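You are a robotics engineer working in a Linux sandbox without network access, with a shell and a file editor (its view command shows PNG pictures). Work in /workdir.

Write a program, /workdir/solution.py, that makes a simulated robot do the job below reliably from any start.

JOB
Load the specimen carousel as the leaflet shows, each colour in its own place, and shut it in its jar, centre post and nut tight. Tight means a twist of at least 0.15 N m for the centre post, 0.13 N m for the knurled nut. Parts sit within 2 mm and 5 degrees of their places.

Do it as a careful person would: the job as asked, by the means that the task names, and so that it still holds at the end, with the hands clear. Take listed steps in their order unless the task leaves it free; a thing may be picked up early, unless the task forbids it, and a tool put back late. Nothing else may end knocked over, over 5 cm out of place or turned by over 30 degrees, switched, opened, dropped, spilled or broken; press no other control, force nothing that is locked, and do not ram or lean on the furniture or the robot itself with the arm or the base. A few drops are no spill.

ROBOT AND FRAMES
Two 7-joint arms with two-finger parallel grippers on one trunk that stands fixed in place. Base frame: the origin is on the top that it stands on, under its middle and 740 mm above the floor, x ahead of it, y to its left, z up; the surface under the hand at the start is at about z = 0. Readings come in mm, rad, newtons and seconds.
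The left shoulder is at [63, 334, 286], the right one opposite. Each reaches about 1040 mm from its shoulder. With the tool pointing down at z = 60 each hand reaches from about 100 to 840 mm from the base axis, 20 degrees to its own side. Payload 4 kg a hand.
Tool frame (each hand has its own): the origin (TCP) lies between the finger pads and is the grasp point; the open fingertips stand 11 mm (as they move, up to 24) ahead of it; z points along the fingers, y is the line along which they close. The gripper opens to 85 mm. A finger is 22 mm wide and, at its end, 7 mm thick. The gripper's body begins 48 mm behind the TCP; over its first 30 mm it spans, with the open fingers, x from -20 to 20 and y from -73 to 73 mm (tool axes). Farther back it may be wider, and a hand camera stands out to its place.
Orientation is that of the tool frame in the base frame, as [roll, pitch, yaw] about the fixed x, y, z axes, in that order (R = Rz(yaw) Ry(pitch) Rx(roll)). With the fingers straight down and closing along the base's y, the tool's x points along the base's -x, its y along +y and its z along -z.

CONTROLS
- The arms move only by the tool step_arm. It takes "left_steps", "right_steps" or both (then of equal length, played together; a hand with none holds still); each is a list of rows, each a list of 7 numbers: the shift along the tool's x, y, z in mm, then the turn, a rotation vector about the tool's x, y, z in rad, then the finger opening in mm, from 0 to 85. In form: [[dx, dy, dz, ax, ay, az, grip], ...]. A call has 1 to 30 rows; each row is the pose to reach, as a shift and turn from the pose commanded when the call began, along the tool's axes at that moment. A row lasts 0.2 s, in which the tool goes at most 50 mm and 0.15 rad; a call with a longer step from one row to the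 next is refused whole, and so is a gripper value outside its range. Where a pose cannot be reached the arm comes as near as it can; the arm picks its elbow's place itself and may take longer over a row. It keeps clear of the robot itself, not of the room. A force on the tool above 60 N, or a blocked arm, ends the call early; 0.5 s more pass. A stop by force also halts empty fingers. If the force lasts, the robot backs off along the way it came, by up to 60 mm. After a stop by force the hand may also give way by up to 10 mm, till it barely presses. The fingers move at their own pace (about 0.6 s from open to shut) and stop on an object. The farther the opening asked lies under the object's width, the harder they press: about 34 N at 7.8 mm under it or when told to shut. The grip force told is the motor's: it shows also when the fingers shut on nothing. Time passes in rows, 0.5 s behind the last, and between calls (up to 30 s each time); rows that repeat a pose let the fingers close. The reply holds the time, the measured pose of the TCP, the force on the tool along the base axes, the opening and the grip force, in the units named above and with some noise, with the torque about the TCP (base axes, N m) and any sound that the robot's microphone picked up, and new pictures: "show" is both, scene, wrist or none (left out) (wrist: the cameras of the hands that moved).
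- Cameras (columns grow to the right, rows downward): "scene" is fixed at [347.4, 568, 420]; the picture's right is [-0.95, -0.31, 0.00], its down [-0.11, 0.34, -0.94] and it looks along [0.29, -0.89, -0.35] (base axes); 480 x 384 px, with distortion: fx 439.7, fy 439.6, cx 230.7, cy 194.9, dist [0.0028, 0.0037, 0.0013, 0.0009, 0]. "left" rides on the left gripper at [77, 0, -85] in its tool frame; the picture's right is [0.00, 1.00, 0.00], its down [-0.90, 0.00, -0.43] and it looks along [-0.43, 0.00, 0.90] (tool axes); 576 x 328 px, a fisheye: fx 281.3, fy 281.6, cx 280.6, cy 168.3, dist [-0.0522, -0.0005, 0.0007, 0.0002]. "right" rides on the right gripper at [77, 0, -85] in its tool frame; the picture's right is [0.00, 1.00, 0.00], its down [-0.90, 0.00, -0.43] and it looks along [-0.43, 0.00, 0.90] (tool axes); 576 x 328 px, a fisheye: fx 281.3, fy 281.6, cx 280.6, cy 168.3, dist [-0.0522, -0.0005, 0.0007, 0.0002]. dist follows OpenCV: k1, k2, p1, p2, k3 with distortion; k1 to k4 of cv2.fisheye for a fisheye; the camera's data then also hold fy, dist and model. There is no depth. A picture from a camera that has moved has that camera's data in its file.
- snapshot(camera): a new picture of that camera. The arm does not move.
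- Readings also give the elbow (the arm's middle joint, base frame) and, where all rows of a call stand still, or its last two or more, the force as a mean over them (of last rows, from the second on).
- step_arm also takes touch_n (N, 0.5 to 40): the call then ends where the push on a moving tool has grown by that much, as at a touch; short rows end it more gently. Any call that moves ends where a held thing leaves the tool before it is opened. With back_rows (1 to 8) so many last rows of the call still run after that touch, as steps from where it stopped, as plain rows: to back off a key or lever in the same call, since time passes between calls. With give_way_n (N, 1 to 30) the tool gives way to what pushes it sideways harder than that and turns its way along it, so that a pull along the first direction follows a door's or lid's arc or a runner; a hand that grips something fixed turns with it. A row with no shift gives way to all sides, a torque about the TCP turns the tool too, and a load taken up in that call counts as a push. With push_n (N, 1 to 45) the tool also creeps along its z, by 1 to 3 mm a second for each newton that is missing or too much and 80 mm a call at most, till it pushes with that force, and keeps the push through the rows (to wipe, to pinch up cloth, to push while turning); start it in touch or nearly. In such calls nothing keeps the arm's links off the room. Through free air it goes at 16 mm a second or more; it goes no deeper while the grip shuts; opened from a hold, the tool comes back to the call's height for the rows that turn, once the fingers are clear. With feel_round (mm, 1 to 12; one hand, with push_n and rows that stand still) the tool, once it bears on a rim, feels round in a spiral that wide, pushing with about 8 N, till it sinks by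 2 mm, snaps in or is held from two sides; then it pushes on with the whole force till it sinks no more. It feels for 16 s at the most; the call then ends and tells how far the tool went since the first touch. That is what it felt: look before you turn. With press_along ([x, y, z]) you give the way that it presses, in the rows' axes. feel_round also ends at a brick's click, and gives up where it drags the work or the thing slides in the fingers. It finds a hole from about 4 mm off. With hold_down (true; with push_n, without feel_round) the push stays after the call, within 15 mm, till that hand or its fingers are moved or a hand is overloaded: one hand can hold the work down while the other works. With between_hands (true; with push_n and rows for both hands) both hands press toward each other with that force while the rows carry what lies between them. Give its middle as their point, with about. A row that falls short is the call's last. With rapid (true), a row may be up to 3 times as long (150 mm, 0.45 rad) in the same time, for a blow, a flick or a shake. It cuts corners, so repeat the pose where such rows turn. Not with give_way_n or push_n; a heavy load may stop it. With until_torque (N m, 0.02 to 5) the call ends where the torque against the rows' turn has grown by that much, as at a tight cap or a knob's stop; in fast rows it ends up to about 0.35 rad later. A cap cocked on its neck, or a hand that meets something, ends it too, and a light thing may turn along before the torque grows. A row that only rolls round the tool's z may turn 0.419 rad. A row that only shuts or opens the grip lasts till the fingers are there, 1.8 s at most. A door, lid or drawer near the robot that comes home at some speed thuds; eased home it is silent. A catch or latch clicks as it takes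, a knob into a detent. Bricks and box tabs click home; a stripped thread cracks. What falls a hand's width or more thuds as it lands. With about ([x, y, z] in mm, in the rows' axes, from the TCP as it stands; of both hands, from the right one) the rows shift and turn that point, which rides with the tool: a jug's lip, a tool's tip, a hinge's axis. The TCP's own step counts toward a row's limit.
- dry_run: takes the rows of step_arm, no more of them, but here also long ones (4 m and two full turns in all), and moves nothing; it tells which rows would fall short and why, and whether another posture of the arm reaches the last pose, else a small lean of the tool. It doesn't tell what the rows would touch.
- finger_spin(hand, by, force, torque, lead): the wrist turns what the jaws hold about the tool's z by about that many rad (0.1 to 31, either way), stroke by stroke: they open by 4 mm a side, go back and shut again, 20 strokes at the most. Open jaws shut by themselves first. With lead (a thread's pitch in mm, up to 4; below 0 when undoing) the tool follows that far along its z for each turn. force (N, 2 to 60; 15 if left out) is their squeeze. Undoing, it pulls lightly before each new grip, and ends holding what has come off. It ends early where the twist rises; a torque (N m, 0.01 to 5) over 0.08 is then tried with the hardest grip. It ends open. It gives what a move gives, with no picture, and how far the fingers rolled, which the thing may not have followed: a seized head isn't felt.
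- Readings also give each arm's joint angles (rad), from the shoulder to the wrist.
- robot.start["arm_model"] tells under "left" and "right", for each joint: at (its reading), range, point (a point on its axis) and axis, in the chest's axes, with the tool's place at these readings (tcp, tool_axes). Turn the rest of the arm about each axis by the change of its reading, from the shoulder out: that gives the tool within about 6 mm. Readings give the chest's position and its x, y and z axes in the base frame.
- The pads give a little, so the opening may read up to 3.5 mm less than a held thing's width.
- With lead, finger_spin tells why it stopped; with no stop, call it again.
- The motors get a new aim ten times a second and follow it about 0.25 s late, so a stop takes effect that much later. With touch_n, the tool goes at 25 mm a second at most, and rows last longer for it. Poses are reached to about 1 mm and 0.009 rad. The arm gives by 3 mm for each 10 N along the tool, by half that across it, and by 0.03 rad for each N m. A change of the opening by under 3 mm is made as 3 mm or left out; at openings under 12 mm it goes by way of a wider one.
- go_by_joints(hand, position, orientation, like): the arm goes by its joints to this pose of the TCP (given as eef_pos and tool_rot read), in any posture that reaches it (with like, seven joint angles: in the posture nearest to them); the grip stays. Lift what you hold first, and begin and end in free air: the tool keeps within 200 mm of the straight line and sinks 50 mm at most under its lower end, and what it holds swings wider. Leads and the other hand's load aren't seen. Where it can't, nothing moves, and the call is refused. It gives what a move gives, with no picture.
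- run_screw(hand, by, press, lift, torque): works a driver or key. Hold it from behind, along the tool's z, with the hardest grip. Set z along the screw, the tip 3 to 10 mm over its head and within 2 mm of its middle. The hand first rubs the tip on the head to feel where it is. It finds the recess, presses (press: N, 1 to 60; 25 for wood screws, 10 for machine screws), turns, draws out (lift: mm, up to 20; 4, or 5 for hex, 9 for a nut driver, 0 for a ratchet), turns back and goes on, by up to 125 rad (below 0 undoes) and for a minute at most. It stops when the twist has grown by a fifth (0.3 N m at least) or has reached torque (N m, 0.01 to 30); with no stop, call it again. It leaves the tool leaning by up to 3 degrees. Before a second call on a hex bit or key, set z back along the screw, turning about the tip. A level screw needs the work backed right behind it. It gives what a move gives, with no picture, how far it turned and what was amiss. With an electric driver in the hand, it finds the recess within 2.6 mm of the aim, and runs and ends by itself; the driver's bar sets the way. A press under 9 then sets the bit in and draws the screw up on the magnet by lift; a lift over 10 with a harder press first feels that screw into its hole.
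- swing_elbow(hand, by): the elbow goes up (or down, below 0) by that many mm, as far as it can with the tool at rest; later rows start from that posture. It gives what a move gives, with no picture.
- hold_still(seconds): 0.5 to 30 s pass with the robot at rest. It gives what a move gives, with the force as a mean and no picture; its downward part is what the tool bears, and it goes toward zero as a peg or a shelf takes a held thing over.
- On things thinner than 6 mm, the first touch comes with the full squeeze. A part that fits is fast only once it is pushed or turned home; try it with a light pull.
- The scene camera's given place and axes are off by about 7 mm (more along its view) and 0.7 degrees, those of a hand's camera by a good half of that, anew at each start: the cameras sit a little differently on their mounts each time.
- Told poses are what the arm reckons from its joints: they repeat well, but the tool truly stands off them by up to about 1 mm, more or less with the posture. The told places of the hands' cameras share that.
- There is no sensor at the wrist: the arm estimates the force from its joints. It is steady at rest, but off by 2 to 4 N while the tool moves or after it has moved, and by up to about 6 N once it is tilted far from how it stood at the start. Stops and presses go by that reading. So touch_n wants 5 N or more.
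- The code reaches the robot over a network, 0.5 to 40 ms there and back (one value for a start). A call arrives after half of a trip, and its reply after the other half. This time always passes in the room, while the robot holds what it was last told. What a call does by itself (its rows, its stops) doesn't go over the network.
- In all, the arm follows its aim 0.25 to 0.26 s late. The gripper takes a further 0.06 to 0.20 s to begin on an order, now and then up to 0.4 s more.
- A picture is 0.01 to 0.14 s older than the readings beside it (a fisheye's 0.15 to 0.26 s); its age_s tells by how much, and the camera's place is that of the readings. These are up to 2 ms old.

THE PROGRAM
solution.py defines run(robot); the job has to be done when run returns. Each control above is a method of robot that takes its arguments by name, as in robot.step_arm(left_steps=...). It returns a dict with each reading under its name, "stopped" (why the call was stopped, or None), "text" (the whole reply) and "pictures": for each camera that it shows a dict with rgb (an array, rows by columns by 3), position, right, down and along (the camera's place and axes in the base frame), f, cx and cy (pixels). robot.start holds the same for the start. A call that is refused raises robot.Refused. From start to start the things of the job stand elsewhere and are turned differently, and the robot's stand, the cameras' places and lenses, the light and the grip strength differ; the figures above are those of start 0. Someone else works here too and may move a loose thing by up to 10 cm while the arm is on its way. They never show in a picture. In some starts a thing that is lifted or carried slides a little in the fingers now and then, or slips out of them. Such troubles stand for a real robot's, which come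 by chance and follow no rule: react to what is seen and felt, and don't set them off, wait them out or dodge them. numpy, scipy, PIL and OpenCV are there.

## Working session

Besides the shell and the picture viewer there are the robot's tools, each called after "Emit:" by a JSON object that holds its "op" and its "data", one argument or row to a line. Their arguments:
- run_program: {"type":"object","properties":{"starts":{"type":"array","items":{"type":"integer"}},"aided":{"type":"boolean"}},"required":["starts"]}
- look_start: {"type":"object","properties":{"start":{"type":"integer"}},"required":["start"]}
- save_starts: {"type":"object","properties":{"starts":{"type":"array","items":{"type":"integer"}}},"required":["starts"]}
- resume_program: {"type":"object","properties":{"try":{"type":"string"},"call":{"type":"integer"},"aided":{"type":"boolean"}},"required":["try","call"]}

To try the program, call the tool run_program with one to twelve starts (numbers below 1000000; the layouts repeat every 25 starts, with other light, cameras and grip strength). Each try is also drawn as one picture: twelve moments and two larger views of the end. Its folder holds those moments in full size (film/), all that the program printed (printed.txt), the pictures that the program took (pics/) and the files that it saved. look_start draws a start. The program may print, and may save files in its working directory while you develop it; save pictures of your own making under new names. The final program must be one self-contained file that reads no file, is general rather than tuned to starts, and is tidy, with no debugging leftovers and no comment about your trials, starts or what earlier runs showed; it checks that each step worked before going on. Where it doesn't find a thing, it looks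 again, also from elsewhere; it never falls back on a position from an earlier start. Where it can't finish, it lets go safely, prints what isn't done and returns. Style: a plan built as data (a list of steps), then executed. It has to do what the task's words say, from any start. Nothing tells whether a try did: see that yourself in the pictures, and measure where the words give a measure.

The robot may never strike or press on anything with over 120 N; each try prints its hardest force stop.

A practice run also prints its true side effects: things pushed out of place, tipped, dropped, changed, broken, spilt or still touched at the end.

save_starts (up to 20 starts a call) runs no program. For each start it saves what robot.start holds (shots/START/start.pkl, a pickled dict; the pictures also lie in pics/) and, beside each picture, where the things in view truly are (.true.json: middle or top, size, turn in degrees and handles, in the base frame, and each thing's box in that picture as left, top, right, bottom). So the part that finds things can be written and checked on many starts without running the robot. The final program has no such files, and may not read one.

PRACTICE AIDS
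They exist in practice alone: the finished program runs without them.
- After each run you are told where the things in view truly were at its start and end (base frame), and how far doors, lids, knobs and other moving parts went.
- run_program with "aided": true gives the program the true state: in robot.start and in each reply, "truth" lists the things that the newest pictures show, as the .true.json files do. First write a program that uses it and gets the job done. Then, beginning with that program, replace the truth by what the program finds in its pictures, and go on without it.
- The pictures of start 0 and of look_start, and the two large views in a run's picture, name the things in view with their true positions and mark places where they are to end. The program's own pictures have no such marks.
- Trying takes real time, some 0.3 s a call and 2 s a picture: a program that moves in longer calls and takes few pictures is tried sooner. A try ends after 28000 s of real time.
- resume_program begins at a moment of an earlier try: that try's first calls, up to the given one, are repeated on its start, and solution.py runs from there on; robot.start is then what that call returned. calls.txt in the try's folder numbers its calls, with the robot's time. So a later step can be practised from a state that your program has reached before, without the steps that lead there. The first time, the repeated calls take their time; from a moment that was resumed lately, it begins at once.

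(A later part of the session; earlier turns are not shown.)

Emit:
{"op": "run_program", "data": {
  "starts": [0,220,301,326,302,303,304,305,306,307,308,309]
}}

```text
start 0: the program ran to its end; ended at 157 s after 44 calls; force stops 0; side effects: none; picture: runs/011_start0/film.png
truly, at the start (base frame, mm): jar base middle [568.0, -354.0, 28.0], turned 134.0 degrees; carousel plate middle [386.0, -203.0, 12.0], turned 161.0 degrees; small mount middle [842.0, -364.0, 10.0], turned 117.0 degrees; grounding collar middle [925.0, -427.0, 5.0], turned 114.0 degrees; small mount middle [790.0, -346.0, 10.0], turned 113.0 degrees; grounding collar middle [763.0, -292.0, 5.0], turned 127.0 degrees; small mount middle [874.0, -402.0, 10.0], turned 117.0 degrees; grounding collar middle [859.0, -309.0, 5.0], turned 135.0 degrees; pin stub middle [496.0, -55.0, 13.0], turned 147.0 degrees; pin stub middle [522.0, -15.0, 13.0], turned 147.0 degrees; pin stub middle [416.0, -3.0, 13.0], turned 147.0 degrees; pin stub middle [442.0, 37.0, 13.0], turned 147.0 degrees; pin stub middle [603.0, -68.0, 13.0], turned 147.0 degrees; pin stub middle [536.0, -82.0, 13.0], turned 147.0 degrees; pin stub middle [482.0, 11.0, 13.0], turned 147.0 degrees; pin stub middle [456.0, -29.0, 13.0], turned 147.0 degrees
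truly, at the end (base frame, mm): jar base middle [566.0, -354.0, 28.0], turned 134.0 degrees; carousel plate middle [418.0, -218.0, 12.0], turned 153.0 degrees; small mount middle [842.0, -364.0, 10.0], turned 117.0 degrees; grounding collar middle [925.0, -427.0, 5.0], turned 114.0 degrees; small mount middle [790.0, -346.0, 10.0], turned 113.0 degrees; grounding collar middle [763.0, -292.0, 5.0], turned 127.0 degrees; small mount middle [874.0, -402.0, 10.0], turned 117.0 degrees; grounding collar middle [859.0, -309.0, 5.0], turned 135.0 degrees; pin stub middle [496.0, -55.0, 13.0], turned 147.0 degrees; pin stub middle [522.0, -15.0, 13.0], turned 147.0 degrees; pin stub middle [416.0, -3.0, 13.0], turned 147.0 degrees; pin stub middle [442.0, 37.0, 13.0], turned 147.0 degrees; pin stub middle [603.0, -68.0, 13.0], turned 147.0 degrees; pin stub middle [536.0, -82.0, 13.0], turned 147.0 degrees; pin stub middle [482.0, 11.0, 13.0], turned 147.0 degrees; pin stub middle [456.0, -29.0, 13.0], turned 147.0 degrees
put the plate in its place: the plate didn't go in
put the plate in its place: the plate didn't go in
put the plate in its place: the plate didn't go in
put the plate in its place: the plate didn't go in
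put the plate in its place: the plate didn't go in
Not done: put the plate in its place; put the yellow stub in its place; put the black stub in its place; put the orange stub in its place; put the blue stub in its place; put the white stub in its place; put the red stub in its place; put the teal stub in its place; put the pink stub in its place; put the green stub in its place; put the purple stub in its place

start 220: the program ran to its end; ended at 797 s after 205 calls; force stops 0; side effects: none; picture: runs/011_start220/film.png
truly, at the start (base frame, mm): jar base middle [571.0, -375.0, 28.0], turned 148.0 degrees; carousel plate middle [319.0, -117.0, 12.0], turned 160.0 degrees; small mount middle [802.0, -315.0, 10.0], turned 142.0 degrees; grounding collar middle [947.0, -419.0, 5.0], turned 157.0 degrees; small mount middle [751.0, -350.0, 10.0], turned 118.0 degrees; grounding collar middle [878.0, -378.0, 5.0], turned 149.0 degrees; small mount middle [892.0, -445.0, 10.0], turned 130.0 degrees; grounding collar middle [796.0, -250.0, 5.0], turned 128.0 degrees; pin stub middle [541.0, -71.0, 13.0], turned 134.0 degrees; pin stub middle [575.0, -37.0, 13.0], turned 134.0 degrees; pin stub middle [474.0, -2.0, 13.0], turned 134.0 degrees; pin stub middle [508.0, 32.0, 13.0], turned 134.0 degrees; pin stub middle [642.0, -106.0, 13.0], turned 134.0 degrees; pin stub middle [574.0, -105.0, 13.0], turned 134.0 degrees; pin stub middle [542.0, -3.0, 13.0], turned 134.0 degrees; pin stub middle [507.0, -36.0, 13.0], turned 134.0 degrees
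truly, at the end (base frame, mm): jar base middle [571.0, -375.0, 28.0], turned 148.0 degrees; carousel plate middle [571.0, -375.0, 32.0], turned 147.0 degrees; small mount middle [553.0, -404.0, 33.0], turned 172.0 degrees; grounding collar middle [553.0, -404.0, 39.0], turned -166.0 degrees; small mount middle [605.0, -377.0, 33.0], turned 116.0 degrees; grounding collar middle [555.0, -345.0, 39.0], turned 126.0 degrees; small mount middle [555.0, -345.0, 33.0], turned 151.0 degrees; grounding collar middle [605.0, -377.0, 39.0], turned 117.0 degrees; pin stub middle [535.0, -431.0, 31.0], turned -137.0 degrees; pin stub middle [510.0, -399.0, 31.0], turned 176.0 degrees; pin stub middle [507.0, -359.0, 31.0], turned 81.0 degrees; pin stub middle [529.0, -324.0, 31.0], turned 55.0 degrees; pin stub middle [567.0, -309.0, 31.0], turned 135.0 degrees; pin stub middle [606.0, -319.0, 31.0], turned -178.0 degrees; pin stub middle [632.0, -352.0, 31.0], turned -156.0 degrees; pin stub middle [634.0, -392.0, 31.0], turned 177.0 degrees
screw the centre post tight: the centre post didn't go onto its thread
The carousel is loaded and shut in its jar.

start 301: the program ran to its end; ended at 228 s after 90 calls; force stops 0; side effects: none; picture: runs/011_start301/film.png
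truly, at the start (base frame, mm): jar base middle [541.0, -339.0, 28.0], turned 142.0 degrees; carousel plate middle [329.0, -142.0, 12.0], turned 168.0 degrees; small mount middle [781.0, -422.0, 10.0], turned 140.0 degrees; grounding collar middle [921.0, -480.0, 5.0], turned 122.0 degrees; small mount middle [745.0, -372.0, 10.0], turned 121.0 degrees; grounding collar middle [856.0, -366.0, 5.0], turned 137.0 degrees; small mount middle [882.0, -515.0, 10.0], turned 108.0 degrees; grounding collar middle [832.0, -288.0, 5.0], turned 141.0 degrees; pin stub middle [487.0, -33.0, 13.0], turned 141.0 degrees; pin stub middle [517.0, 5.0, 13.0], turned 141.0 degrees; pin stub middle [412.0, 27.0, 13.0], turned 141.0 degrees; pin stub middle [442.0, 65.0, 13.0], turned 141.0 degrees; pin stub middle [592.0, -56.0, 13.0], turned 141.0 degrees; pin stub middle [524.0, -63.0, 13.0], turned 141.0 degrees; pin stub middle [479.0, 35.0, 13.0], turned 141.0 degrees; pin stub middle [449.0, -3.0, 13.0], turned 141.0 degrees
truly, at the end (base frame, mm): jar base middle [541.0, -339.0, 28.0], turned 142.0 degrees; carousel plate middle [541.0, -339.0, 32.0], turned 143.0 degrees; small mount middle [781.0, -422.0, 10.0], turned 140.0 degrees; grounding collar middle [921.0, -480.0, 5.0], turned 122.0 degrees; small mount middle [745.0, -372.0, 10.0], turned 121.0 degrees; grounding collar middle [856.0, -366.0, 5.0], turned 137.0 degrees; small mount middle [882.0, -515.0, 10.0], turned 108.0 degrees; grounding collar middle [832.0, -288.0, 5.0], turned 141.0 degrees; pin stub middle [501.0, -392.0, 31.0], turned 169.0 degrees; pin stub middle [478.0, -359.0, 31.0], turned -178.0 degrees; pin stub middle [479.0, -318.0, 31.0], turned 99.0 degrees; pin stub middle [503.0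, -285.0, 31.0], turned 102.0 degrees; pin stub middle [542.0, -273.0, 31.0], turned 102.0 degrees; pin stub middle [580.0, -286.0, 31.0], turned -174.0 degrees; pin stub middle [604.0, -319.0, 31.0], turned -178.0 degrees; pin stub middle [603.0, -361.0, 31.0], turned -171.0 degrees
The carousel is loaded and shut in its jar.

start 326: the program ran to its end; ended at 245 s after 91 calls; force stops 0; side effects: none; picture: runs/011_start326/film.png
truly, at the start (base frame, mm): jar base middle [541.0, -339.0, 28.0], turned 142.0 degrees; carousel plate middle [329.0, -142.0, 12.0], turned 168.0 degrees; small mount middle [781.0, -422.0, 10.0], turned 140.0 degrees; grounding collar middle [921.0, -480.0, 5.0], turned 122.0 degrees; small mount middle [745.0, -372.0, 10.0], turned 121.0 degrees; grounding collar middle [856.0, -366.0, 5.0], turned 137.0 degrees; small mount middle [882.0, -515.0, 10.0], turned 108.0 degrees; grounding collar middle [832.0, -288.0, 5.0], turned 141.0 degrees; pin stub middle [487.0, -33.0, 13.0], turned 141.0 degrees; pin stub middle [517.0, 5.0, 13.0], turned 141.0 degrees; pin stub middle [412.0, 27.0, 13.0], turned 141.0 degrees; pin stub middle [442.0, 65.0, 13.0], turned 141.0 degrees; pin stub middle [592.0, -56.0, 13.0], turned 141.0 degrees; pin stub middle [524.0, -63.0, 13.0], turned 141.0 degrees; pin stub middle [479.0, 35.0, 13.0], turned 141.0 degrees; pin stub middle [449.0, -3.0, 13.0], turned 141.0 degrees
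truly, at the end (base frame, mm): jar base middle [541.0, -339.0, 28.0], turned 142.0 degrees; carousel plate middle [540.0, -339.0, 32.0], turned 142.0 degrees; small mount middle [781.0, -422.0, 10.0], turned 140.0 degrees; grounding collar middle [921.0, -480.0, 5.0], turned 122.0 degrees; small mount middle [745.0, -372.0, 10.0], turned 121.0 degrees; grounding collar middle [856.0, -366.0, 5.0], turned 137.0 degrees; small mount middle [882.0, -515.0, 10.0], turned 108.0 degrees; grounding collar middle [832.0, -288.0, 5.0], turned 141.0 degrees; pin stub middle [500.0, -391.0, 31.0], turned 168.0 degrees; pin stub middle [477.0, -357.0, 31.0], turned -178.0 degrees; pin stub middle [479.0, -316.0, 31.0], turned 85.0 degrees; pin stub middle [504.0, -284.0, 31.0], turned 90.0 degrees; pin stub middle [543.0, -273.0, 31.0], turned 100.0 degrees; pin stub middle [581.0, -287.0, 31.0], turned -171.0 degrees; pin stub middle [603.0, -322.0, 31.0], turned -176.0 degrees; pin stub middle [602.0, -362.0, 31.0], turned 176.0 degrees
The carousel is loaded and shut in its jar.

start 302: the program ran to its end; ended at 752 s after 194 calls; force stops 0; side effects: none; picture: runs/011_start302/film.png
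truly, at the start (base frame, mm): jar base middle [557.0, -357.0, 28.0], turned 145.0 degrees; carousel plate middle [321.0, -126.0, 12.0], turned 146.0 degrees; small mount middle [828.0, -425.0, 10.0], turned 123.0 degrees; grounding collar middle [895.0, -505.0, 5.0], turned 119.0 degrees; small mount middle [783.0, -398.0, 10.0], turned 113.0 degrees; grounding collar middle [750.0, -318.0, 5.0], turned 131.0 degrees; small mount middle [927.0, -389.0, 10.0], turned 119.0 degrees; grounding collar middle [755.0, -229.0, 5.0], turned 112.0 degrees; pin stub middle [485.0, -68.0, 13.0], turned 132.0 degrees; pin stub middle [521.0, -36.0, 13.0], turned 132.0 degrees; pin stub middle [421.0, 3.0, 13.0], turned 132.0 degrees; pin stub middle [456.0, 35.0, 13.0], turned 132.0 degrees; pin stub middle [585.0, -107.0, 13.0], turned 132.0 degrees; pin stub middle [517.0, -104.0, 13.0], turned 132.0 degrees; pin stub middle [488.0, 0.0, 13.0], turned 132.0 degrees; pin stub middle [453.0, -32.0, 13.0], turned 132.0 degrees
truly, at the end (base frame, mm): jar base middle [556.0, -359.0, 28.0], turned 145.0 degrees; carousel plate middle [556.0, -359.0, 32.0], turned 145.0 degrees; small mount middle [536.0, -386.0, 33.0], turned 123.0 degrees; grounding collar middle [541.0, -328.0, 39.0], turned 51.0 degrees; small mount middle [590.0, -361.0, 33.0], turned 55.0 degrees; grounding collar middle [590.0, -361.0, 39.0], turned 126.0 degrees; small mount middle [541.0, -328.0, 33.0], turned 84.0 degrees; grounding collar middle [536.0, -386.0, 39.0], turned 136.0 degrees; pin stub middle [518.0, -413.0, 31.0], turned -130.0 degrees; pin stub middle [494.0, -380.0, 31.0], turned 173.0 degrees; pin stub middle [493.0, -339.0, 31.0], turned 88.0 degrees; pin stub middle [516.0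, -306.0, 31.0], turned 62.0 degrees; pin stub middle [555.0, -293.0, 31.0], turned 133.0 degrees; pin stub middle [594.0, -305.0, 31.0], turned 179.0 degrees; pin stub middle [618.0, -337.0, 31.0], turned -166.0 degrees; pin stub middle [619.0, -378.0, 31.0], turned 160.0 degrees
put the plate in its place: the plate slipped out of the fingers
The carousel is loaded and shut in its jar.

start 303: the program ran to its end; ended at 478 s after 152 calls; force stops 3, the hardest at 69 N; side effects: manifold leaflet was pushed out of place; picture: runs/011_start303/film.png
truly, at the start (base frame, mm): jar base middle [556.0, -336.0, 28.0], turned 135.0 degrees; carousel plate middle [320.0, -126.0, 12.0], turned 162.0 degrees; small mount middle [661.0, -442.0, 10.0], turned 143.0 degrees; grounding collar middle [921.0, -432.0, 5.0], turned 141.0 degrees; small mount middle [807.0, -410.0, 10.0], turned 125.0 degrees; grounding collar middle [871.0, -391.0, 5.0], turned 147.0 degrees; small mount middle [863.0, -480.0, 10.0], turned 127.0 degrees; grounding collar middle [751.0, -257.0, 5.0], turned 101.0 degrees; pin stub middle [478.0, -62.0, 13.0], turned 132.0 degrees; pin stub middle [514.0, -30.0, 13.0], turned 132.0 degrees; pin stub middle [414.0, 9.0, 13.0], turned 132.0 degrees; pin stub middle [450.0, 41.0, 13.0], turned 132.0 degrees; pin stub middle [578.0, -101.0, 13.0], turned 132.0 degrees; pin stub middle [510.0, -98.0, 13.0], turned 132.0 degrees; pin stub middle [482.0, 6.0, 13.0], turned 132.0 degrees; pin stub middle [446.0, -26.0, 13.0], turned 132.0 degrees
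truly, at the end (base frame, mm): jar base middle [485.0, -285.0, 28.0], turned 134.0 degrees; carousel plate middle [485.0, -285.0, 32.0], turned 134.0 degrees; small mount middle [461.0, -309.0, 33.0], turned -174.0 degrees; grounding collar middle [461.0, -309.0, 39.0], turned 161.0 degrees; small mount middle [518.0, -294.0, 33.0], turned 106.0 degrees; grounding collar middle [518.0, -294.0, 39.0], turned 156.0 degrees; small mount middle [477.0, -252.0, 33.0], turned 68.0 degrees; grounding collar middle [476.0, -252.0, 39.0], turned 46.0 degrees; pin stub middle [478.0, -62.0, 13.0], turned 132.0 degrees; pin stub middle [420.0, -295.0, 31.0], turned -176.0 degrees; pin stub middle [426.0, -254.0, 31.0], turned 100.0 degrees; pin stub middle [456.0, -226.0, 31.0], turned 53.0 degrees; pin stub middle [497.0, -220.0, 31.0], turned 122.0 degrees; pin stub middle [510.0, -98.0, 13.0], turned 132.0 degrees; pin stub middle [481.0, 5.0, 13.0], turned 132.0 degrees; pin stub middle [446.0, -27.0, 13.0], turned 132.0 degrees
find the parts: the base's red ring doesn't show clearly
put the white stub in its place: the arm didn't get where it was sent (stopped in row 12 (right hand): the force on the tool passed its limit at 60 N (the readings are from after the stop); the commanded pose is now the measured one)
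put the white stub in its place: the arm didn't get where it was sent (None)
put the white stub in its place: the arm didn't get where it was sent (stopped in row 6 (right hand): the force on the tool passed its limit at 63 N (the readings are from after the stop); the commanded pose is now the measured one)
put the white stub in its place: the arm didn't get where it was sent (None)
put the white stub in its place: the arm didn't get where it was sent (stopped in row 16 (right hand): the force on the tool passed its limit at 69 N (the readings are from after the stop); the commanded pose is now the measured one)
Not done: put the white stub in its place; put the red stub in its place; put the teal stub in its place; put the pink stub in its place; put the green stub in its place; put the purple stub in its place; put the lid in its place; screw the knurled nut tight

start 304: the program ran to its end; ended at 283 s after 109 calls; force stops 0; side effects: none; picture: runs/011_start304/film.png
truly, at the start (base frame, mm): jar base middle [539.0, -368.0, 28.0], turned 133.0 degrees; carousel plate middle [316.0, -127.0, 12.0], turned 166.0 degrees; small mount middle [692.0, -411.0, 10.0], turned 113.0 degrees; grounding collar middle [934.0, -490.0, 5.0], turned 144.0 degrees; small mount middle [773.0, -391.0, 10.0], turned 121.0 degrees; grounding collar middle [773.0, -286.0, 5.0], turned 151.0 degrees; small mount middle [907.0, -410.0, 10.0], turned 122.0 degrees; grounding collar middle [846.0, -322.0, 5.0], turned 131.0 degrees; pin stub middle [482.0, -72.0, 13.0], turned 129.0 degrees; pin stub middle [519.0, -42.0, 13.0], turned 129.0 degrees; pin stub middle [422.0, 3.0, 13.0], turned 129.0 degrees; pin stub middle [459.0, 33.0, 13.0], turned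 129.0 degrees; pin stub middle [579.0, -117.0, 13.0], turned 129.0 degrees; pin stub middle [512.0, -109.0, 13.0], turned 129.0 degrees; pin stub middle [489.0, -4.0, 13.0], turned 129.0 degrees; pin stub middle [452.0, -34.0, 13.0], turned 129.0 degrees
truly, at the end (base frame, mm): jar base middle [539.0, -368.0, 28.0], turned 133.0 degrees; carousel plate middle [540.0, -369.0, 32.0], turned 134.0 degrees; small mount middle [692.0, -411.0, 10.0], turned 113.0 degrees; grounding collar middle [934.0, -490.0, 5.0], turned 144.0 degrees; small mount middle [773.0, -391.0, 10.0], turned 121.0 degrees; grounding collar middle [773.0, -286.0, 5.0], turned 151.0 degrees; small mount middle [907.0, -410.0, 10.0], turned 122.0 degrees; grounding collar middle [846.0, -322.0, 5.0], turned 131.0 degrees; pin stub middle [492.0, -415.0, 31.0], turned 168.0 degrees; pin stub middle [474.0, -379.0, 31.0], turned 172.0 degrees; pin stub middle [481.0, -338.0, 31.0], turned 85.0 degrees; pin stub middle [510.0, -310.0, 31.0], turned 90.0 degrees; pin stub middle [551.0, -304.0, 31.0], turned 101.0 degrees; pin stub middle [586.0, -322.0, 31.0], turned -176.0 degrees; pin stub middle [605.0, -359.0, 31.0], turned 178.0 degrees; pin stub middle [598.0, -399.0, 31.0], turned 173.0 degrees
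put the white stub in its place: the white stub didn't go in
put the teal stub in its place: the teal stub didn't go in
put the teal stub in its place: the teal stub didn't go in
The carousel is loaded and shut in its jar.

start 305: the program ran to its end; ended at 156 s after 39 calls; force stops 0; side effects: jar plate is still touched; picture: runs/011_start305/film.png
truly, at the start (base frame, mm): jar base middle [580.0, -325.0, 28.0], turned 136.0 degrees; carousel plate middle [409.0, -132.0, 12.0], turned 140.0 degrees; small mount middle [792.0, -417.0, 10.0], turned 146.0 degrees; grounding collar middle [1001.0, -434.0, 5.0], turned 102.0 degrees; small mount middle [744.0, -376.0, 10.0], turned 119.0 degrees; grounding collar middle [867.0, -271.0, 5.0], turned 134.0 degrees; small mount middle [933.0, -456.0, 10.0], turned 169.0 degrees; grounding collar middle [919.0, -342.0, 5.0], turned 108.0 degrees; pin stub middle [518.0, -65.0, 13.0], turned 133.0 degrees; pin stub middle [553.0, -32.0, 13.0], turned 133.0 degrees; pin stub middle [452.0, 4.0, 13.0], turned 133.0 degrees; pin stub middle [487.0, 37.0, 13.0], turned 133.0 degrees; pin stub middle [619.0, -102.0, 13.0], turned 133.0 degrees; pin stub middle [551.0, -100.0, 13.0], turned 133.0 degrees; pin stub middle [520.0, 3.0, 13.0], turned 133.0 degrees; pin stub middle [485.0, -31.0, 13.0], turned 133.0 degrees
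truly, at the end (base frame, mm): jar base middle [576.0, -327.0, 28.0], turned 135.0 degrees; carousel plate middle [576.0, -327.0, 76.0], turned 134.0 degrees; small mount middle [792.0, -417.0, 10.0], turned 146.0 degrees; grounding collar middle [1001.0, -434.0, 5.0], turned 102.0 degrees; small mount middle [744.0, -376.0, 10.0], turned 119.0 degrees; grounding collar middle [867.0, -271.0, 5.0], turned 134.0 degrees; small mount middle [933.0, -456.0, 10.0], turned 169.0 degrees; grounding collar middle [919.0, -342.0, 5.0], turned 108.0 degrees; pin stub middle [518.0, -65.0, 13.0], turned 133.0 degrees; pin stub middle [553.0, -32.0, 13.0], turned 133.0 degrees; pin stub middle [452.0, 4.0, 13.0], turned 133.0 degrees; pin stub middle [487.0, 37.0, 13.0], turned 133.0 degrees; pin stub middle [619.0, -102.0, 13.0], turned 133.0 degrees; pin stub middle [551.0, -100.0, 13.0], turned 133.0 degrees; pin stub middle [520.0, 3.0, 13.0], turned 133.0 degrees; pin stub middle [485.0, -31.0, 13.0], turned 133.0 degrees
put the plate in its place: the plate didn't go in
put the plate in its place: the plate didn't go in
put the plate in its place: the plate didn't go in
put the plate in its place: the plate didn't go in
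put the plate in its place: the plate didn't go in
withdraw the hand: there is no room to put the plate down
Not done: put the plate in its place; screw the centre post tight; put the black mount in its place; put the red mount in its place; put the green mount in its place; put the black mount's collar in its place; put the red mount's collar in its place; put the green mount's collar in its place; put the yellow stub in its place; put the black stub in its place; put the orange stub in its place; put the blue stub in its place; put the white stub in its place; put the red stub in its place; put the teal stub in its place; put the pink stub in its place; put the green stub in its place; put the purple stub in its place; put the lid in its place; screw the knurled nut tight

start 306: the program ran to its end; ended at 439 s after 138 calls; force stops 5, the hardest at 94 N; side effects: manifold leaflet was pushed out of place; picture: runs/011_start306/film.png
truly, at the start (base frame, mm): jar base middle [518.0, -334.0, 28.0], turned 130.0 degrees; carousel plate middle [364.0, -151.0, 12.0], turned 147.0 degrees; small mount middle [814.0, -474.0, 10.0], turned 128.0 degrees; grounding collar middle [914.0, -390.0, 5.0], turned 126.0 degrees; small mount middle [709.0, -405.0, 10.0], turned 155.0 degrees; grounding collar middle [874.0, -337.0, 5.0], turned 143.0 degrees; small mount middle [881.0, -456.0, 10.0], turned 134.0 degrees; grounding collar middle [743.0, -269.0, 5.0], turned 117.0 degrees; pin stub middle [468.0, -52.0, 13.0], turned 142.0 degrees; pin stub middle [497.0, -14.0, 13.0], turned 142.0 degrees; pin stub middle [392.0, 7.0, 13.0], turned 142.0 degrees; pin stub middle [422.0, 45.0, 13.0], turned 142.0 degrees; pin stub middle [573.0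, -73.0, 13.0], turned 142.0 degrees; pin stub middle [505.0, -82.0, 13.0], turned 142.0 degrees; pin stub middle [459.0, 15.0, 13.0], turned 142.0 degrees; pin stub middle [430.0, -22.0, 13.0], turned 142.0 degrees
truly, at the end (base frame, mm): jar base middle [518.0, -334.0, 28.0], turned 130.0 degrees; carousel plate middle [518.0, -334.0, 32.0], turned 130.0 degrees; small mount middle [492.0, -355.0, 33.0], turned 120.0 degrees; grounding collar middle [513.0, -300.0, 39.0], turned 77.0 degrees; small mount middle [550.0, -346.0, 33.0], turned 160.0 degrees; grounding collar middle [493.0, -355.0, 39.0], turned 160.0 degrees; small mount middle [513.0, -300.0, 33.0], turned 88.0 degrees; grounding collar middle [550.0, -346.0, 39.0], turned 109.0 degrees; pin stub middle [467.0, -52.0, 13.0], turned 142.0 degrees; pin stub middle [452.0, -338.0, 31.0], turned 168.0 degrees; pin stub middle [463.0, -299.0, 31.0], turned 91.0 degrees; pin stub middle [494.0, -272.0, 31.0], turned 44.0 degrees; pin stub middle [534.0, -270.0, 31.0], turned 123.0 degrees; pin stub middle [505.0, -82.0, 13.0], turned 142.0 degrees; pin stub middle [459.0, 15.0, 13.0], turned 142.0 degrees; pin stub middle [429.0, -23.0, 13.0], turned 142.0 degrees
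put the white stub in its place: the arm didn't get where it was sent (stopped in row 11 (right hand): the force on the tool passed its limit at 94 N (the readings are from after the stop); the commanded pose is now the measured one)
put the white stub in its place: the arm didn't get where it was sent (stopped in row 6 (right hand): the force on the tool passed its limit at 73 N (the readings are from after the stop); the commanded pose is now the measured one)
put the white stub in its place: the arm didn't get where it was sent (stopped in row 6 (right hand): the force on the tool passed its limit at 74 N (the readings are from after the stop); the commanded pose is now the measured one)
put the white stub in its place: the arm didn't get where it was sent (stopped in row 7 (right hand): the force on the tool passed its limit at 64 N (the readings are from after the stop); the commanded pose is now the measured one)
put the white stub in its place: the arm didn't get where it was sent (stopped in row 7 (right hand): the force on the tool passed its limit at 67 N (the readings are from after the stop); the commanded pose is now the measured one)
Not done: put the white stub in its place; put the red stub in its place; put the teal stub in its place; put the pink stub in its place; put the green stub in its place; put the purple stub in its place; put the lid in its place; screw the knurled nut tight

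start 307: the program ran to its end; ended at 792 s after 212 calls; force stops 0; side effects: none; picture: runs/011_start307/film.png
truly, at the start (base frame, mm): jar base middle [520.0, -320.0, 28.0], turned 147.0 degrees; carousel plate middle [357.0, -152.0, 12.0], turned 154.0 degrees; small mount middle [844.0, -312.0, 10.0], turned 99.0 degrees; grounding collar middle [932.0, -480.0, 5.0], turned 118.0 degrees; small mount middle [763.0, -298.0, 10.0], turned 152.0 degrees; grounding collar middle [906.0, -414.0, 5.0], turned 143.0 degrees; small mount middle [857.0, -449.0, 10.0], turned 125.0 degrees; grounding collar middle [867.0, -363.0, 5.0], turned 148.0 degrees; pin stub middle [507.0, -44.0, 13.0], turned 140.0 degrees; pin stub middle [538.0, -8.0, 13.0], turned 140.0 degrees; pin stub middle [434.0, 18.0, 13.0], turned 140.0 degrees; pin stub middle [465.0, 54.0, 13.0], turned 140.0 degrees; pin stub middle [611.0, -70.0, 13.0], turned 140.0 degrees; pin stub middle [543.0, -76.0, 13.0], turned 140.0 degrees; pin stub middle [501.0, 23.0, 13.0], turned 140.0 degrees; pin stub middle [470.0, -13.0, 13.0], turned 140.0 degrees
truly, at the end (base frame, mm): jar base middle [520.0, -319.0, 28.0], turned 147.0 degrees; carousel plate middle [521.0, -319.0, 32.0], turned 147.0 degrees; small mount middle [502.0, -348.0, 33.0], turned 126.0 degrees; grounding collar middle [505.0, -288.0, 39.0], turned 65.0 degrees; small mount middle [554.0, -320.0, 33.0], turned 149.0 degrees; grounding collar middle [502.0, -348.0, 39.0], turned 176.0 degrees; small mount middle [505.0, -288.0, 33.0], turned 98.0 degrees; grounding collar middle [554.0, -321.0, 39.0], turned 151.0 degrees; pin stub middle [485.0, -374.0, 31.0], turned -131.0 degrees;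 pin stub middle [459.0, -343.0, 31.0], turned 170.0 degrees; pin stub middle [457.0, -302.0, 31.0], turned 89.0 degrees; pin stub middle [479.0, -268.0, 31.0], turned 61.0 degrees; pin stub middle [517.0, -253.0, 31.0], turned 144.0 degrees; pin stub middle [556.0, -263.0, 31.0], turned -170.0 degrees; pin stub middle [582.0, -295.0, 31.0], turned -167.0 degrees; pin stub middle [585.0, -335.0, 31.0], turned 170.0 degrees
put the teal stub in its place: the teal stub didn't go in
put the teal stub in its place: the teal stub didn't go in
screw the knurled nut tight: the knurled nut didn't go onto its thread
screw the knurled nut tight: the knurled nut didn't go onto its thread
The carousel is loaded and shut in its jar.

start 308: the program ran to its end; ended at 495 s after 157 calls; force stops 5, the hardest at 70 N; side effects: manifold leaflet was pushed out of place; picture: runs/011_start308/film.png
truly, at the start (base frame, mm): jar base middle [549.0, -375.0, 28.0], turned 132.0 degrees; carousel plate middle [307.0, -136.0, 12.0], turned 144.0 degrees; small mount middle [825.0, -416.0, 10.0], turned 121.0 degrees; grounding collar middle [903.0, -408.0, 5.0], turned 131.0 degrees; small mount middle [691.0, -309.0, 10.0], turned 164.0 degrees; grounding collar middle [865.0, -357.0, 5.0], turned 143.0 degrees; small mount middle [855.0, -452.0, 10.0], turned 148.0 degrees; grounding collar middle [776.0, -238.0, 5.0], turned 114.0 degrees; pin stub middle [459.0, -64.0, 13.0], turned 123.0 degrees; pin stub middle [499.0, -37.0, 13.0], turned 123.0 degrees; pin stub middle [406.0, 17.0, 13.0], turned 123.0 degrees; pin stub middle [446.0, 43.0, 13.0], turned 123.0 degrees; pin stub middle [552.0, -117.0, 13.0], turned 123.0 degrees; pin stub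 middle [485.0, -104.0, 13.0], turned 123.0 degrees; pin stub middle [473.0, 3.0, 13.0], turned 123.0 degrees; pin stub middle [433.0, -23.0, 13.0], turned 123.0 degrees
truly, at the end (base frame, mm): jar base middle [549.0, -375.0, 28.0], turned 132.0 degrees; carousel plate middle [549.0, -375.0, 32.0], turned 132.0 degrees; small mount middle [524.0, -398.0, 33.0], turned 103.0 degrees; grounding collar middle [542.0, -341.0, 39.0], turned 174.0 degrees; small mount middle [582.0, -386.0, 33.0], turned 155.0 degrees; grounding collar middle [524.0, -398.0, 39.0], turned 167.0 degrees; small mount middle [542.0, -342.0, 33.0], turned -154.0 degrees; grounding collar middle [582.0, -386.0, 39.0], turned 100.0 degrees; pin stub middle [458.0, -65.0, 13.0], turned 124.0 degrees; pin stub middle [483.0, -382.0, 31.0], turned 173.0 degrees; pin stub middle [491.0, -342.0, 31.0], turned 86.0 degrees; pin stub middle [522.0, -314.0, 31.0], turned 51.0 degrees; pin stub middle [563.0, -311.0, 31.0], turned 122.0 degrees; pin stub middle [485.0, -105.0, 13.0], turned 124.0 degrees; pin stub middle [471.0, 2.0, 13.0], turned 124.0 degrees; pin stub middle [432.0, -25.0, 13.0], turned 124.0 degrees
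put the black mount's collar in its place: the black mount's collar slipped out of the fingers
put the white stub in its place: the arm didn't get where it was sent (stopped in row 12 (right hand): the force on the tool passed its limit at 60 N (the readings are from after the stop); the commanded pose is now the measured one)
put the white stub in its place: the arm didn't get where it was sent (stopped in row 6 (right hand): the force on the tool passed its limit at 63 N (the readings are from after the stop); the commanded pose is now the measured one)
put the white stub in its place: the arm didn't get where it was sent (stopped in row 7 (right hand): the force on the tool passed its limit at 70 N (the readings are from after the stop); the commanded pose is now the measured one)
put the white stub in its place: the arm didn't get where it was sent (stopped in row 6 (right hand): the force on the tool passed its limit at 60 N (the readings are from after the stop); the commanded pose is now the measured one)
put the white stub in its place: the arm didn't get where it was sent (stopped in row 7 (right hand): the force on the tool passed its limit at 63 N (the readings are from after the stop); the commanded pose is now the measured one)
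Not done: put the white stub in its place; put the red stub in its place; put the teal stub in its place; put the pink stub in its place; put the green stub in its place; put the purple stub in its place; put the lid in its place; screw the knurled nut tight

start 309: the program ran to its end; ended at 770 s after 201 calls; force stops 0; side effects: none; picture: runs/011_start309/film.png
truly, at the start (base frame, mm): jar base middle [538.0, -330.0, 28.0], turned 140.0 degrees; carousel plate middle [364.0, -158.0, 12.0], turned 162.0 degrees; small mount middle [766.0, -290.0, 10.0], turned 162.0 degrees; grounding collar middle [923.0, -427.0, 5.0], turned 133.0 degrees; small mount middle [812.0, -345.0, 10.0], turned 130.0 degrees; grounding collar middle [901.0, -361.0, 5.0], turned 137.0 degrees; small mount middle [847.0, -390.0, 10.0], turned 159.0 degrees; grounding collar middle [696.0, -370.0, 5.0], turned 114.0 degrees; pin stub middle [504.0, -75.0, 13.0], turned 131.0 degrees; pin stub middle [540.0, -44.0, 13.0], turned 131.0 degrees; pin stub middle [441.0, -3.0, 13.0], turned 131.0 degrees; pin stub middle [477.0, 29.0, 13.0], turned 131.0 degrees; pin stub middle [603.0, -116.0, 13.0], turned 131.0 degrees; pin stub middle [535.0, -111.0, 13.0], turned 131.0 degrees; pin stub middle [508.0, -7.0, 13.0], turned 131.0 degrees; pin stub middle [472.0, -39.0, 13.0], turned 131.0 degrees
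truly, at the end (base frame, mm): jar base middle [538.0, -330.0, 28.0], turned 140.0 degrees; carousel plate middle [538.0, -330.0, 32.0], turned 140.0 degrees; small mount middle [516.0, -356.0, 33.0], turned 175.0 degrees; grounding collar middle [526.0, -298.0, 39.0], turned 94.0 degrees; small mount middle [572.0, -336.0, 33.0], turned 139.0 degrees; grounding collar middle [516.0, -356.0, 39.0], turned 165.0 degrees; small mount middle [526.0, -298.0, 33.0], turned 158.0 degrees; grounding collar middle [572.0, -336.0, 39.0], turned 117.0 degrees; pin stub middle [495.0, -380.0, 31.0], turned -136.0 degrees; pin stub middle [473.0, -346.0, 31.0], turned 178.0 degrees; pin stub middle [476.0, -305.0, 31.0], turned 93.0 degrees; pin stub middle [503.0, -274.0, 31.0], turned 57.0 degrees; pin stub middle [543.0, -264.0, 31.0], turned 127.0 degrees; pin stub middle [581.0, -280.0, 31.0], turned 172.0 degrees; pin stub middle [602.0, -315.0, 31.0], turned -162.0 degrees; pin stub middle [599.0, -355.0, 31.0], turned 142.0 degrees
put the red mount in its place: the fingers didn't shut on the red mount
put the green stub in its place: the green stub didn't go in
The carousel is loaded and shut in its jar.
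```

```bash
cd /workdir
cut -c1-330 runs/011_start305/log.txt | sed -n '1,200p' | grep -v "^\[[0-9]*\] spot" | head -70
```

```text
[0] === STEP move the left hand aside
[8]   #1 step[0] {} t=3.0 p=[495.1, -499.7, 340.3] rot=[3.141, 0.002, -3.14] F=[0.2, -0.7, 0.4] Tz=-0.11 w=85.0/0 q=[ 0.1  0.4  0.9  1.3 -0.3  1.5 -2.5] 
[8] === STEP find the parts
[11]   #2 step[2] {} t=3.9 p=[495.0, -500.0, 400.3] rot=[-3.14, 0.002, -3.141] F=[1.0, -0.5, -2.6] Tz=-0.08 w=85.0/0 q=[ 0.1  0.4  0.9  1.1 -0.3  1.7 -2.5] 
[26]   #3 go_b[0] {} t=9.7 p=[407.4, -169.2, 340.9] rot=[-3.137, -0.447, -0.002] F=[0.8, -3.8, -0.7] Tz=0.10 w=85.0/0 q=[ 0.3 -0.1 -0.3  1.9  0.3  0.9 -0.7] 
[32]   #4 step[2] {'show': 'wrist'} t=10.7 p=[407.5, -169.3, 340.9] rot=[3.138, -0.447, 0.002] F=[0.2, -3.1, -0.8] Tz=0.01 w=85.0/0 q=[ 0.3 -0.1 -0.3  1.9  0.3  0.9 -0.7] 
[40]   #5 step[7] {'show': 'wrist'} t=12.8 p=[487.4, -39.4, 190.0] rot=[3.138, -0.447, 0.002] F=[1.8, -3.1, -0.6] Tz=0.06 w=85.0/0 q=[ 0.6  0.4 -0.3  1.8  0.7  0.7 -1.3] 
[50]   #6 step[10] {'show': 'wrist'} t=15.3 p=[628.1, -360.0, 270.2] rot=[3.138, -0.442, 0.002] F=[0.7, -2.6, -1.1] Tz=-0.05 w=85.0/0 q=[-0.4  0.4 -0.5  1.6  0.3  0.7 -0.2] 
[58]   #7 step[7] {'show': 'wrist'} t=17.4 p=[847.7, -399.5, 209.8] rot=[3.137, -0.442, 0.003] F=[0.8, -1.7, -1.8] Tz=-0.17 w=85.0/0 q=[-0.2  1.  -0.4  0.7  0.4  1.  -0. ] 
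[61] seal [ 579.  -325.5    0. ] 0.9612035
[74]   #8 step[17] {'show': 'wrist'} t=22.0 p=[578.6, -325.7, 100.0] rot=[3.139, -0.004, -1.4] F=[0.6, -0.4, -1.6] Tz=-0.07 w=85.0/0 q=[-0.1  0.7 -0.1  1.5  0.1  0.9 -1.5] 
[86]   #9 step[14] {'show': 'wrist'} t=25.4 p=[579.0, -325.7, 99.8] rot=[-3.141, 0.0, -0.001] F=[-0.4, -0.8, -1.1] Tz=-0.06 w=85.0/0 q=[-0.3  0.8 -0.5  1.5  0.4  0.9 -0.3] 
[96]   #10 step[15] {'show': 'wrist'} t=28.9 p=[578.8, -325.4, 100.3] rot=[-3.14, -0.002, 1.398] F=[0.9, 0.0, -2.5] Tz=-0.13 w=85.0/0 q=[-0.4  0.9 -0.8  1.5  0.7  1.1  0.9] 
[96] calibrated [ 580.07 -325.12    0.  ] 1.0 [ 73.07   1.05 -75.13] [163. 162. 164.]
[128] === STEP put the plate in its place
[181]   #11 step[11] {'show': 'wrist'} t=49.8 p=[408.3, -132.8, 81.7] rot=[3.142, -0.002, 0.525] F=[0.5, -0.5, -1.2] Tz=-0.13 w=33.6/0 q=[ 0.1  0.6 -0.6  2.   0.5  0.7 -0.5] 
[181] measure plate shift [0.23 0.04 0.  ] share 1.00 paint 1.00
[188]   #12 step[5] {'show': 'wrist'} t=51.5 p=[409.5, -132.5, 81.5] rot=[3.142, -0.002, 0.527] F=[1.6, -1.2, 0.1] Tz=-0.06 w=33.6/0 q=[ 0.1  0.6 -0.6  2.   0.5  0.7 -0.5] 
[188] measure plate shift [-0.04 -0.13  0.  ] share 1.00 paint 1.00
[195]   #13 step[10] {'touch_n': 8} t=54.1 p=[408.7, -132.4, 36.2] rot=[3.142, -0.002, 0.527] F=[0.9, -0.5, -0.7] Tz=0.03 w=33.6/0 q=[ 0.2  0.7 -0.5  2.   0.6  0.6 -0.5] 
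[201]   #14 step[1] {} t=55.2 p=[409.6, -132.6, 36.2] rot=[3.142, -0.002, 0.527] F=[3.0, 0.5, -1.0] Tz=-0.16 w=21.7/22 q=[ 0.2  0.7 -0.5  2.   0.6  0.6 -0.5] 
[220]   #15 step[15] {'show': 'wrist'} t=58.8 p=[561.9, -333.4, 102.8] rot=[3.14, 0.002, 0.452] F=[1.6, -0.4, -6.5] Tz=0.05 w=21.7/22 q=[-0.4  0.8 -0.6  1.6  0.5  0.9  0.1] 
[220] hold plate [-0.33  0.   36.2 ] shift [ 0.07  0.09 -0.  ] 0.76 free [0.08 0.1  0.42] [-0.29  0.26 -0.  ] 0.91
[220] carousel [ 579.89 -325.33   -0.04] 45.5 shift [-0.18 -0.21 -0.04] share 0.92
[240]   #16 step[25] {'touch_n': 7} t=64.0 p=[580.4, -325.1, 64.3] rot=[-3.14, 0.0, 0.454] F=[1.0, 0.1, -6.3] Tz=0.23 w=21.7/22 q=[-0.3  0.8 -0.5  1.5  0.5  0.9  0. ] stopped in row 23 (right hand): the force on the tool changed by as much as was asked; the commanded pose now lies on the row's line, as far along as the tool got
[240] lower plate [0.38 0.06 8.14] comp [ 0.28 -0.21]
[275]   #17 step[5] {'push_n': 10, 'feel_round': 4} t=71.9 p=[580.9, -324.0, 56.2] rot=[3.133, 0.009, 0.477] F=[0.9, -0.5, -2.7] Tz=0.12 w=21.3/23 q=[-0.3  0.9 -0.5  1.5  0.5  0.9  0.1] the right tool went since the first touch: [0.6, 0.9, -8.2] stopped in row 5 (right hand): it sank and bears again, or is held from two sides; t
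[279]   #18 step[1] {} t=72.6 p=[580.2, -324.5, 59.3] rot=[3.141, 0.005, 0.476] F=[1.9, -1.1, -7.1] Tz=-0.11 w=21.3/22 q=[-0.3  0.8 -0.5  1.5  0.5  0.9  0.1] 
[279] felt [0.18 0.66 3.14]
[279] TROUBLE the plate didn't go in
[284]   #19 step[3] {} t=73.8 p=[581.1, -323.9, 100.1] rot=[3.141, 0.003, 0.476] F=[1.1, -0.3, -7.2] Tz=-0.22 w=21.3/21 q=[-0.3  0.8 -0.6  1.5  0.5  1.   0.1] 
[284] === STEP put the plate in its place
[294]   #20 step[7] {'show': 'wrist'} t=75.8 p=[561.6, -333.9, 105.9] rot=[3.138, 0.0, 0.45] F=[0.9, -2.0, -6.7] Tz=-0.03 w=21.3/22 q=[-0.3  0.7 -0.5  1.6  0.5  0.9  0.1] 
[294] hold plate [-0.26  0.09 36.2 ] shift [-0.43 -0.58  0.  ] 0.38 free [-0.55 -0.08  1.09] [-0.43 -2.05 -0.  ] 0.89
[294] carousel [ 579.76 -325.03    0.01] 45.5 shift [-0.13  0.3   0.05] share 1.00
[315]   #21 step[25] {'touch_n': 7} t=80.8 p=[579.7, -324.8, 66.3] rot=[-3.133, -0.004, 0.447] F=[1.9, -1.0, -7.2] Tz=0.07 w=21.3/22 q=[-0.3  0.8 -0.5  1.5  0.5  0.9  0.1] stopped in row 23 (right hand): the force on the tool changed by as much as was asked; the commanded pose now lies on the row's line, as far along as the tool
[315] lower plate [-0.19  0.06 10.09] comp [0. 0.]
[363]   #22 step[5] {'push_n': 10, 'feel_round': 4} t=90.1 p=[579.7, -324.3, 56.8] rot=[3.138, 0.007, 0.491] F=[2.6, -0.7, -6.3] Tz=-0.05 w=21.3/22 q=[-0.3  0.8 -0.5  1.5  0.5  0.9  0.1] the right tool went since the first touch: [0.1, 0.7, -9.3] stopped in row 5 (right hand): it sank and bears again, or is held from two sides; 
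[368]   #23 step[1] {} t=90.8 p=[579.7, -324.3, 60.3] rot=[3.138, 0.007, 0.491] F=[2.2, -0.2, -6.8] Tz=-0.09 w=21.3/22 q=[-0.3  0.8 -0.5  1.5  0.5  0.9  0.1] 
[368] felt [-0.19  0.56  4.09]
[368] TROUBLE the plate didn't go in
[373]   #24 step[3] {} t=92.0 p=[580.4, -324.1, 100.2] rot=[3.138, 0.005, 0.488] F=[-0.1, 1.0, -7.5] Tz=-0.21 w=21.3/21 q=[-0.3  0.8 -0.5  1.5  0.4  1.   0.1] 
[373] === STEP put the plate in its place
[384]   #25 step[7] {'show': 'wrist'} t=94.0 p=[562.0, -333.7, 106.5] rot=[3.138, -0.004, 0.443] F=[-0.3, -0.5, -5.8] Tz=0.08 w=21.3/21 q=[-0.3  0.7 -0.5  1.6  0.4  0.9  0.1] 
[384] hold plate [-0.26  0.09 36.2 ] shift [-0.14 -0.01 -0.  ] 0.45 free [-0.03 -0.08  1.12] [-0.22  0.14 -0.  ] 0.87
[384] carousel [ 579.57 -325.35   -0.01] 45.5 shift [-0.19 -0.33 -0.02] share 0.96
[407]   #26 step[25] {'touch_n': 7} t=98.9 p=[579.4, -324.8, 66.5] rot=[-3.138, -0.003, 0.452] F=[0.4, -0.8, -5.4] Tz=-0.04 w=21.3/21 q=[-0.3  0.8 -0.5  1.6  0.4  0.9  0.1] stopped in row 22 (right hand): the force on the tool changed by as much as was asked; the commanded pose now lies on the row's line, as far along as the too
[407] lower plate [-0.43  0.34 10.31] comp [0. 0.]
[447]   #27 step[5] {'push_n': 10, 'feel_round': 4} t=107.4 p=[578.6, -324.7, 57.0] rot=[3.138, -0.002, 0.497] F=[2.0, -1.2, -4.7] Tz=0.07 w=21.3/22 q=[-0.3  0.8 -0.5  1.6  0.5  0.9  0.1] the right tool went since the first touch: [-0.6, 0.1, -9.5] stopped in row 5 (right hand): it sank and bears again, or is held from two sides
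[451]   #28 step[1] {} t=108.1 p=[578.6, -324.8, 60.3] rot=[3.138, -0.002, 0.497] F=[1.5, 0.1, -6.8] Tz=-0.16 w=21.3/22 q=[-0.3  0.8 -0.5  1.6  0.5  0.9  0.1] 
[451] felt [-1.23  0.34  4.11]
[451] TROUBLE the plate didn't go in
[457]   #29 step[3] {} t=109.2 p=[578.8, -324.5, 100.5] rot=[3.14, 0.0, 0.497] F=[0.9, 0.0, -8.1] Tz=-0.08 w=21.3/22 q=[-0.3  0.8 -0.5  1.5  0.4  1.   0.2] 
[457] === STEP put the plate in its place
[466]   #30 step[7] {'show': 'wrist'} t=111.2 p=[561.7, -334.1, 106.1] rot=[-3.14, 0.003, 0.447] F=[2.0, -0.8, -6.7] Tz=-0.01 w=21.3/21 q=[-0.3  0.7 -0.5  1.6  0.4  0.9  0.1] 
[466] hold plate [-0.4   0.08 36.2 ] shift [ 0.42 -0.08  0.  ] 0.38 free [ 0.52 -0.16  1.23] [-0.15 -0.15 -0.  ] 0.91
[466] carousel [ 579.1  -325.23    0.  ] 45.5 shift [-0.46  0.12  0.01] share 0.96
[485]   #31 step[25] {'touch_n': 7} t=115.7 p=[579.4, -324.6, 71.3] rot=[3.14, -0.005, 0.449] F=[-0.2, -0.4, -6.9] Tz=0.10 w=21.3/22 q=[-0.3  0.8 -0.5  1.6  0.4  0.9  0.1] stopped in row 20 (right hand): the force on the tool changed by as much as was asked; the commanded pose now lies on the row's line, as far along as the tool
[485] lower plate [ 0.03  0.41 15.09] comp [0. 0.]
[571]   #32 step[5] {'push_n': 10, 'feel_round': 4} t=133.1 p=[575.6, -327.2, 64.3] rot=[-3.138, -0.007, 0.472] F=[-0.3, 4.1, 3.6] Tz=0.04 w=21.3/22 q=[-0.3  0.8 -0.4  1.6  0.4  0.8  0.1] the right tool went since the first touch: [-3.4, -2.1, -2.5]
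[575]   #33 step[1] {} t=133.8 p=[575.6, -327.2, 64.3] rot=[-3.136, -0.007, 0.472] F=[2.0, 4.3, -3.1] Tz=0.03 w=21.3/22 q=[-0.3  0.8 -0.4  1.6  0.4  0.8  0.1] 
[575] felt [-3.77 -2.19  8.09]
[575] TROUBLE the plate didn't go in
[581]   #34 step[3] {} t=134.9 p=[575.4, -330.9, 103.3] rot=[3.136, -0.007, 0.463] F=[-0.2, -2.0, -6.8] Tz=-0.13 w=21.3/22 q=[-0.3  0.7 -0.5  1.5  0.4  0.9  0.2] 
[581] === STEP put the plate in its place
[591]   #35 step[7] {'show': 'wrist'} t=136.9 p=[560.6, -337.1, 102.1] rot=[3.138, -0.005, 0.441] F=[0.4, -1.0, -6.7] Tz=0.08 w=21.3/22 q=[-0.3  0.7 -0.5  1.6  0.4  0.9  0.1] 
[591] hold plate [-0.4   0.08 36.2 ] shift [ 2.12 -0.11  0.  ] 0.60 free [ 2.08 -0.12  0.66] [ 0.29 -0.35 -0.  ] 0.85
[591] carousel [ 575.65 -327.65   -0.05] 45.5 shift [-3.46 -2.42 -0.06] share 0.88
[612]   #36 step[24] {'touch_n': 7} t=141.8 p=[574.1, -328.2, 66.2] rot=[-3.14, 0.001, 0.456] F=[0.9, -0.4, -6.7] Tz=0.08 w=21.3/21 q=[-0.3  0.8 -0.4  1.6  0.4  0.9  0.1] stopped in row 21 (right hand): the force on the tool changed by as much as was asked; the commanded pose now lies on the row's line, as far along as the tool 
[612] lower plate [ 0.06  0.25 10.05] comp [0. 0.]
```

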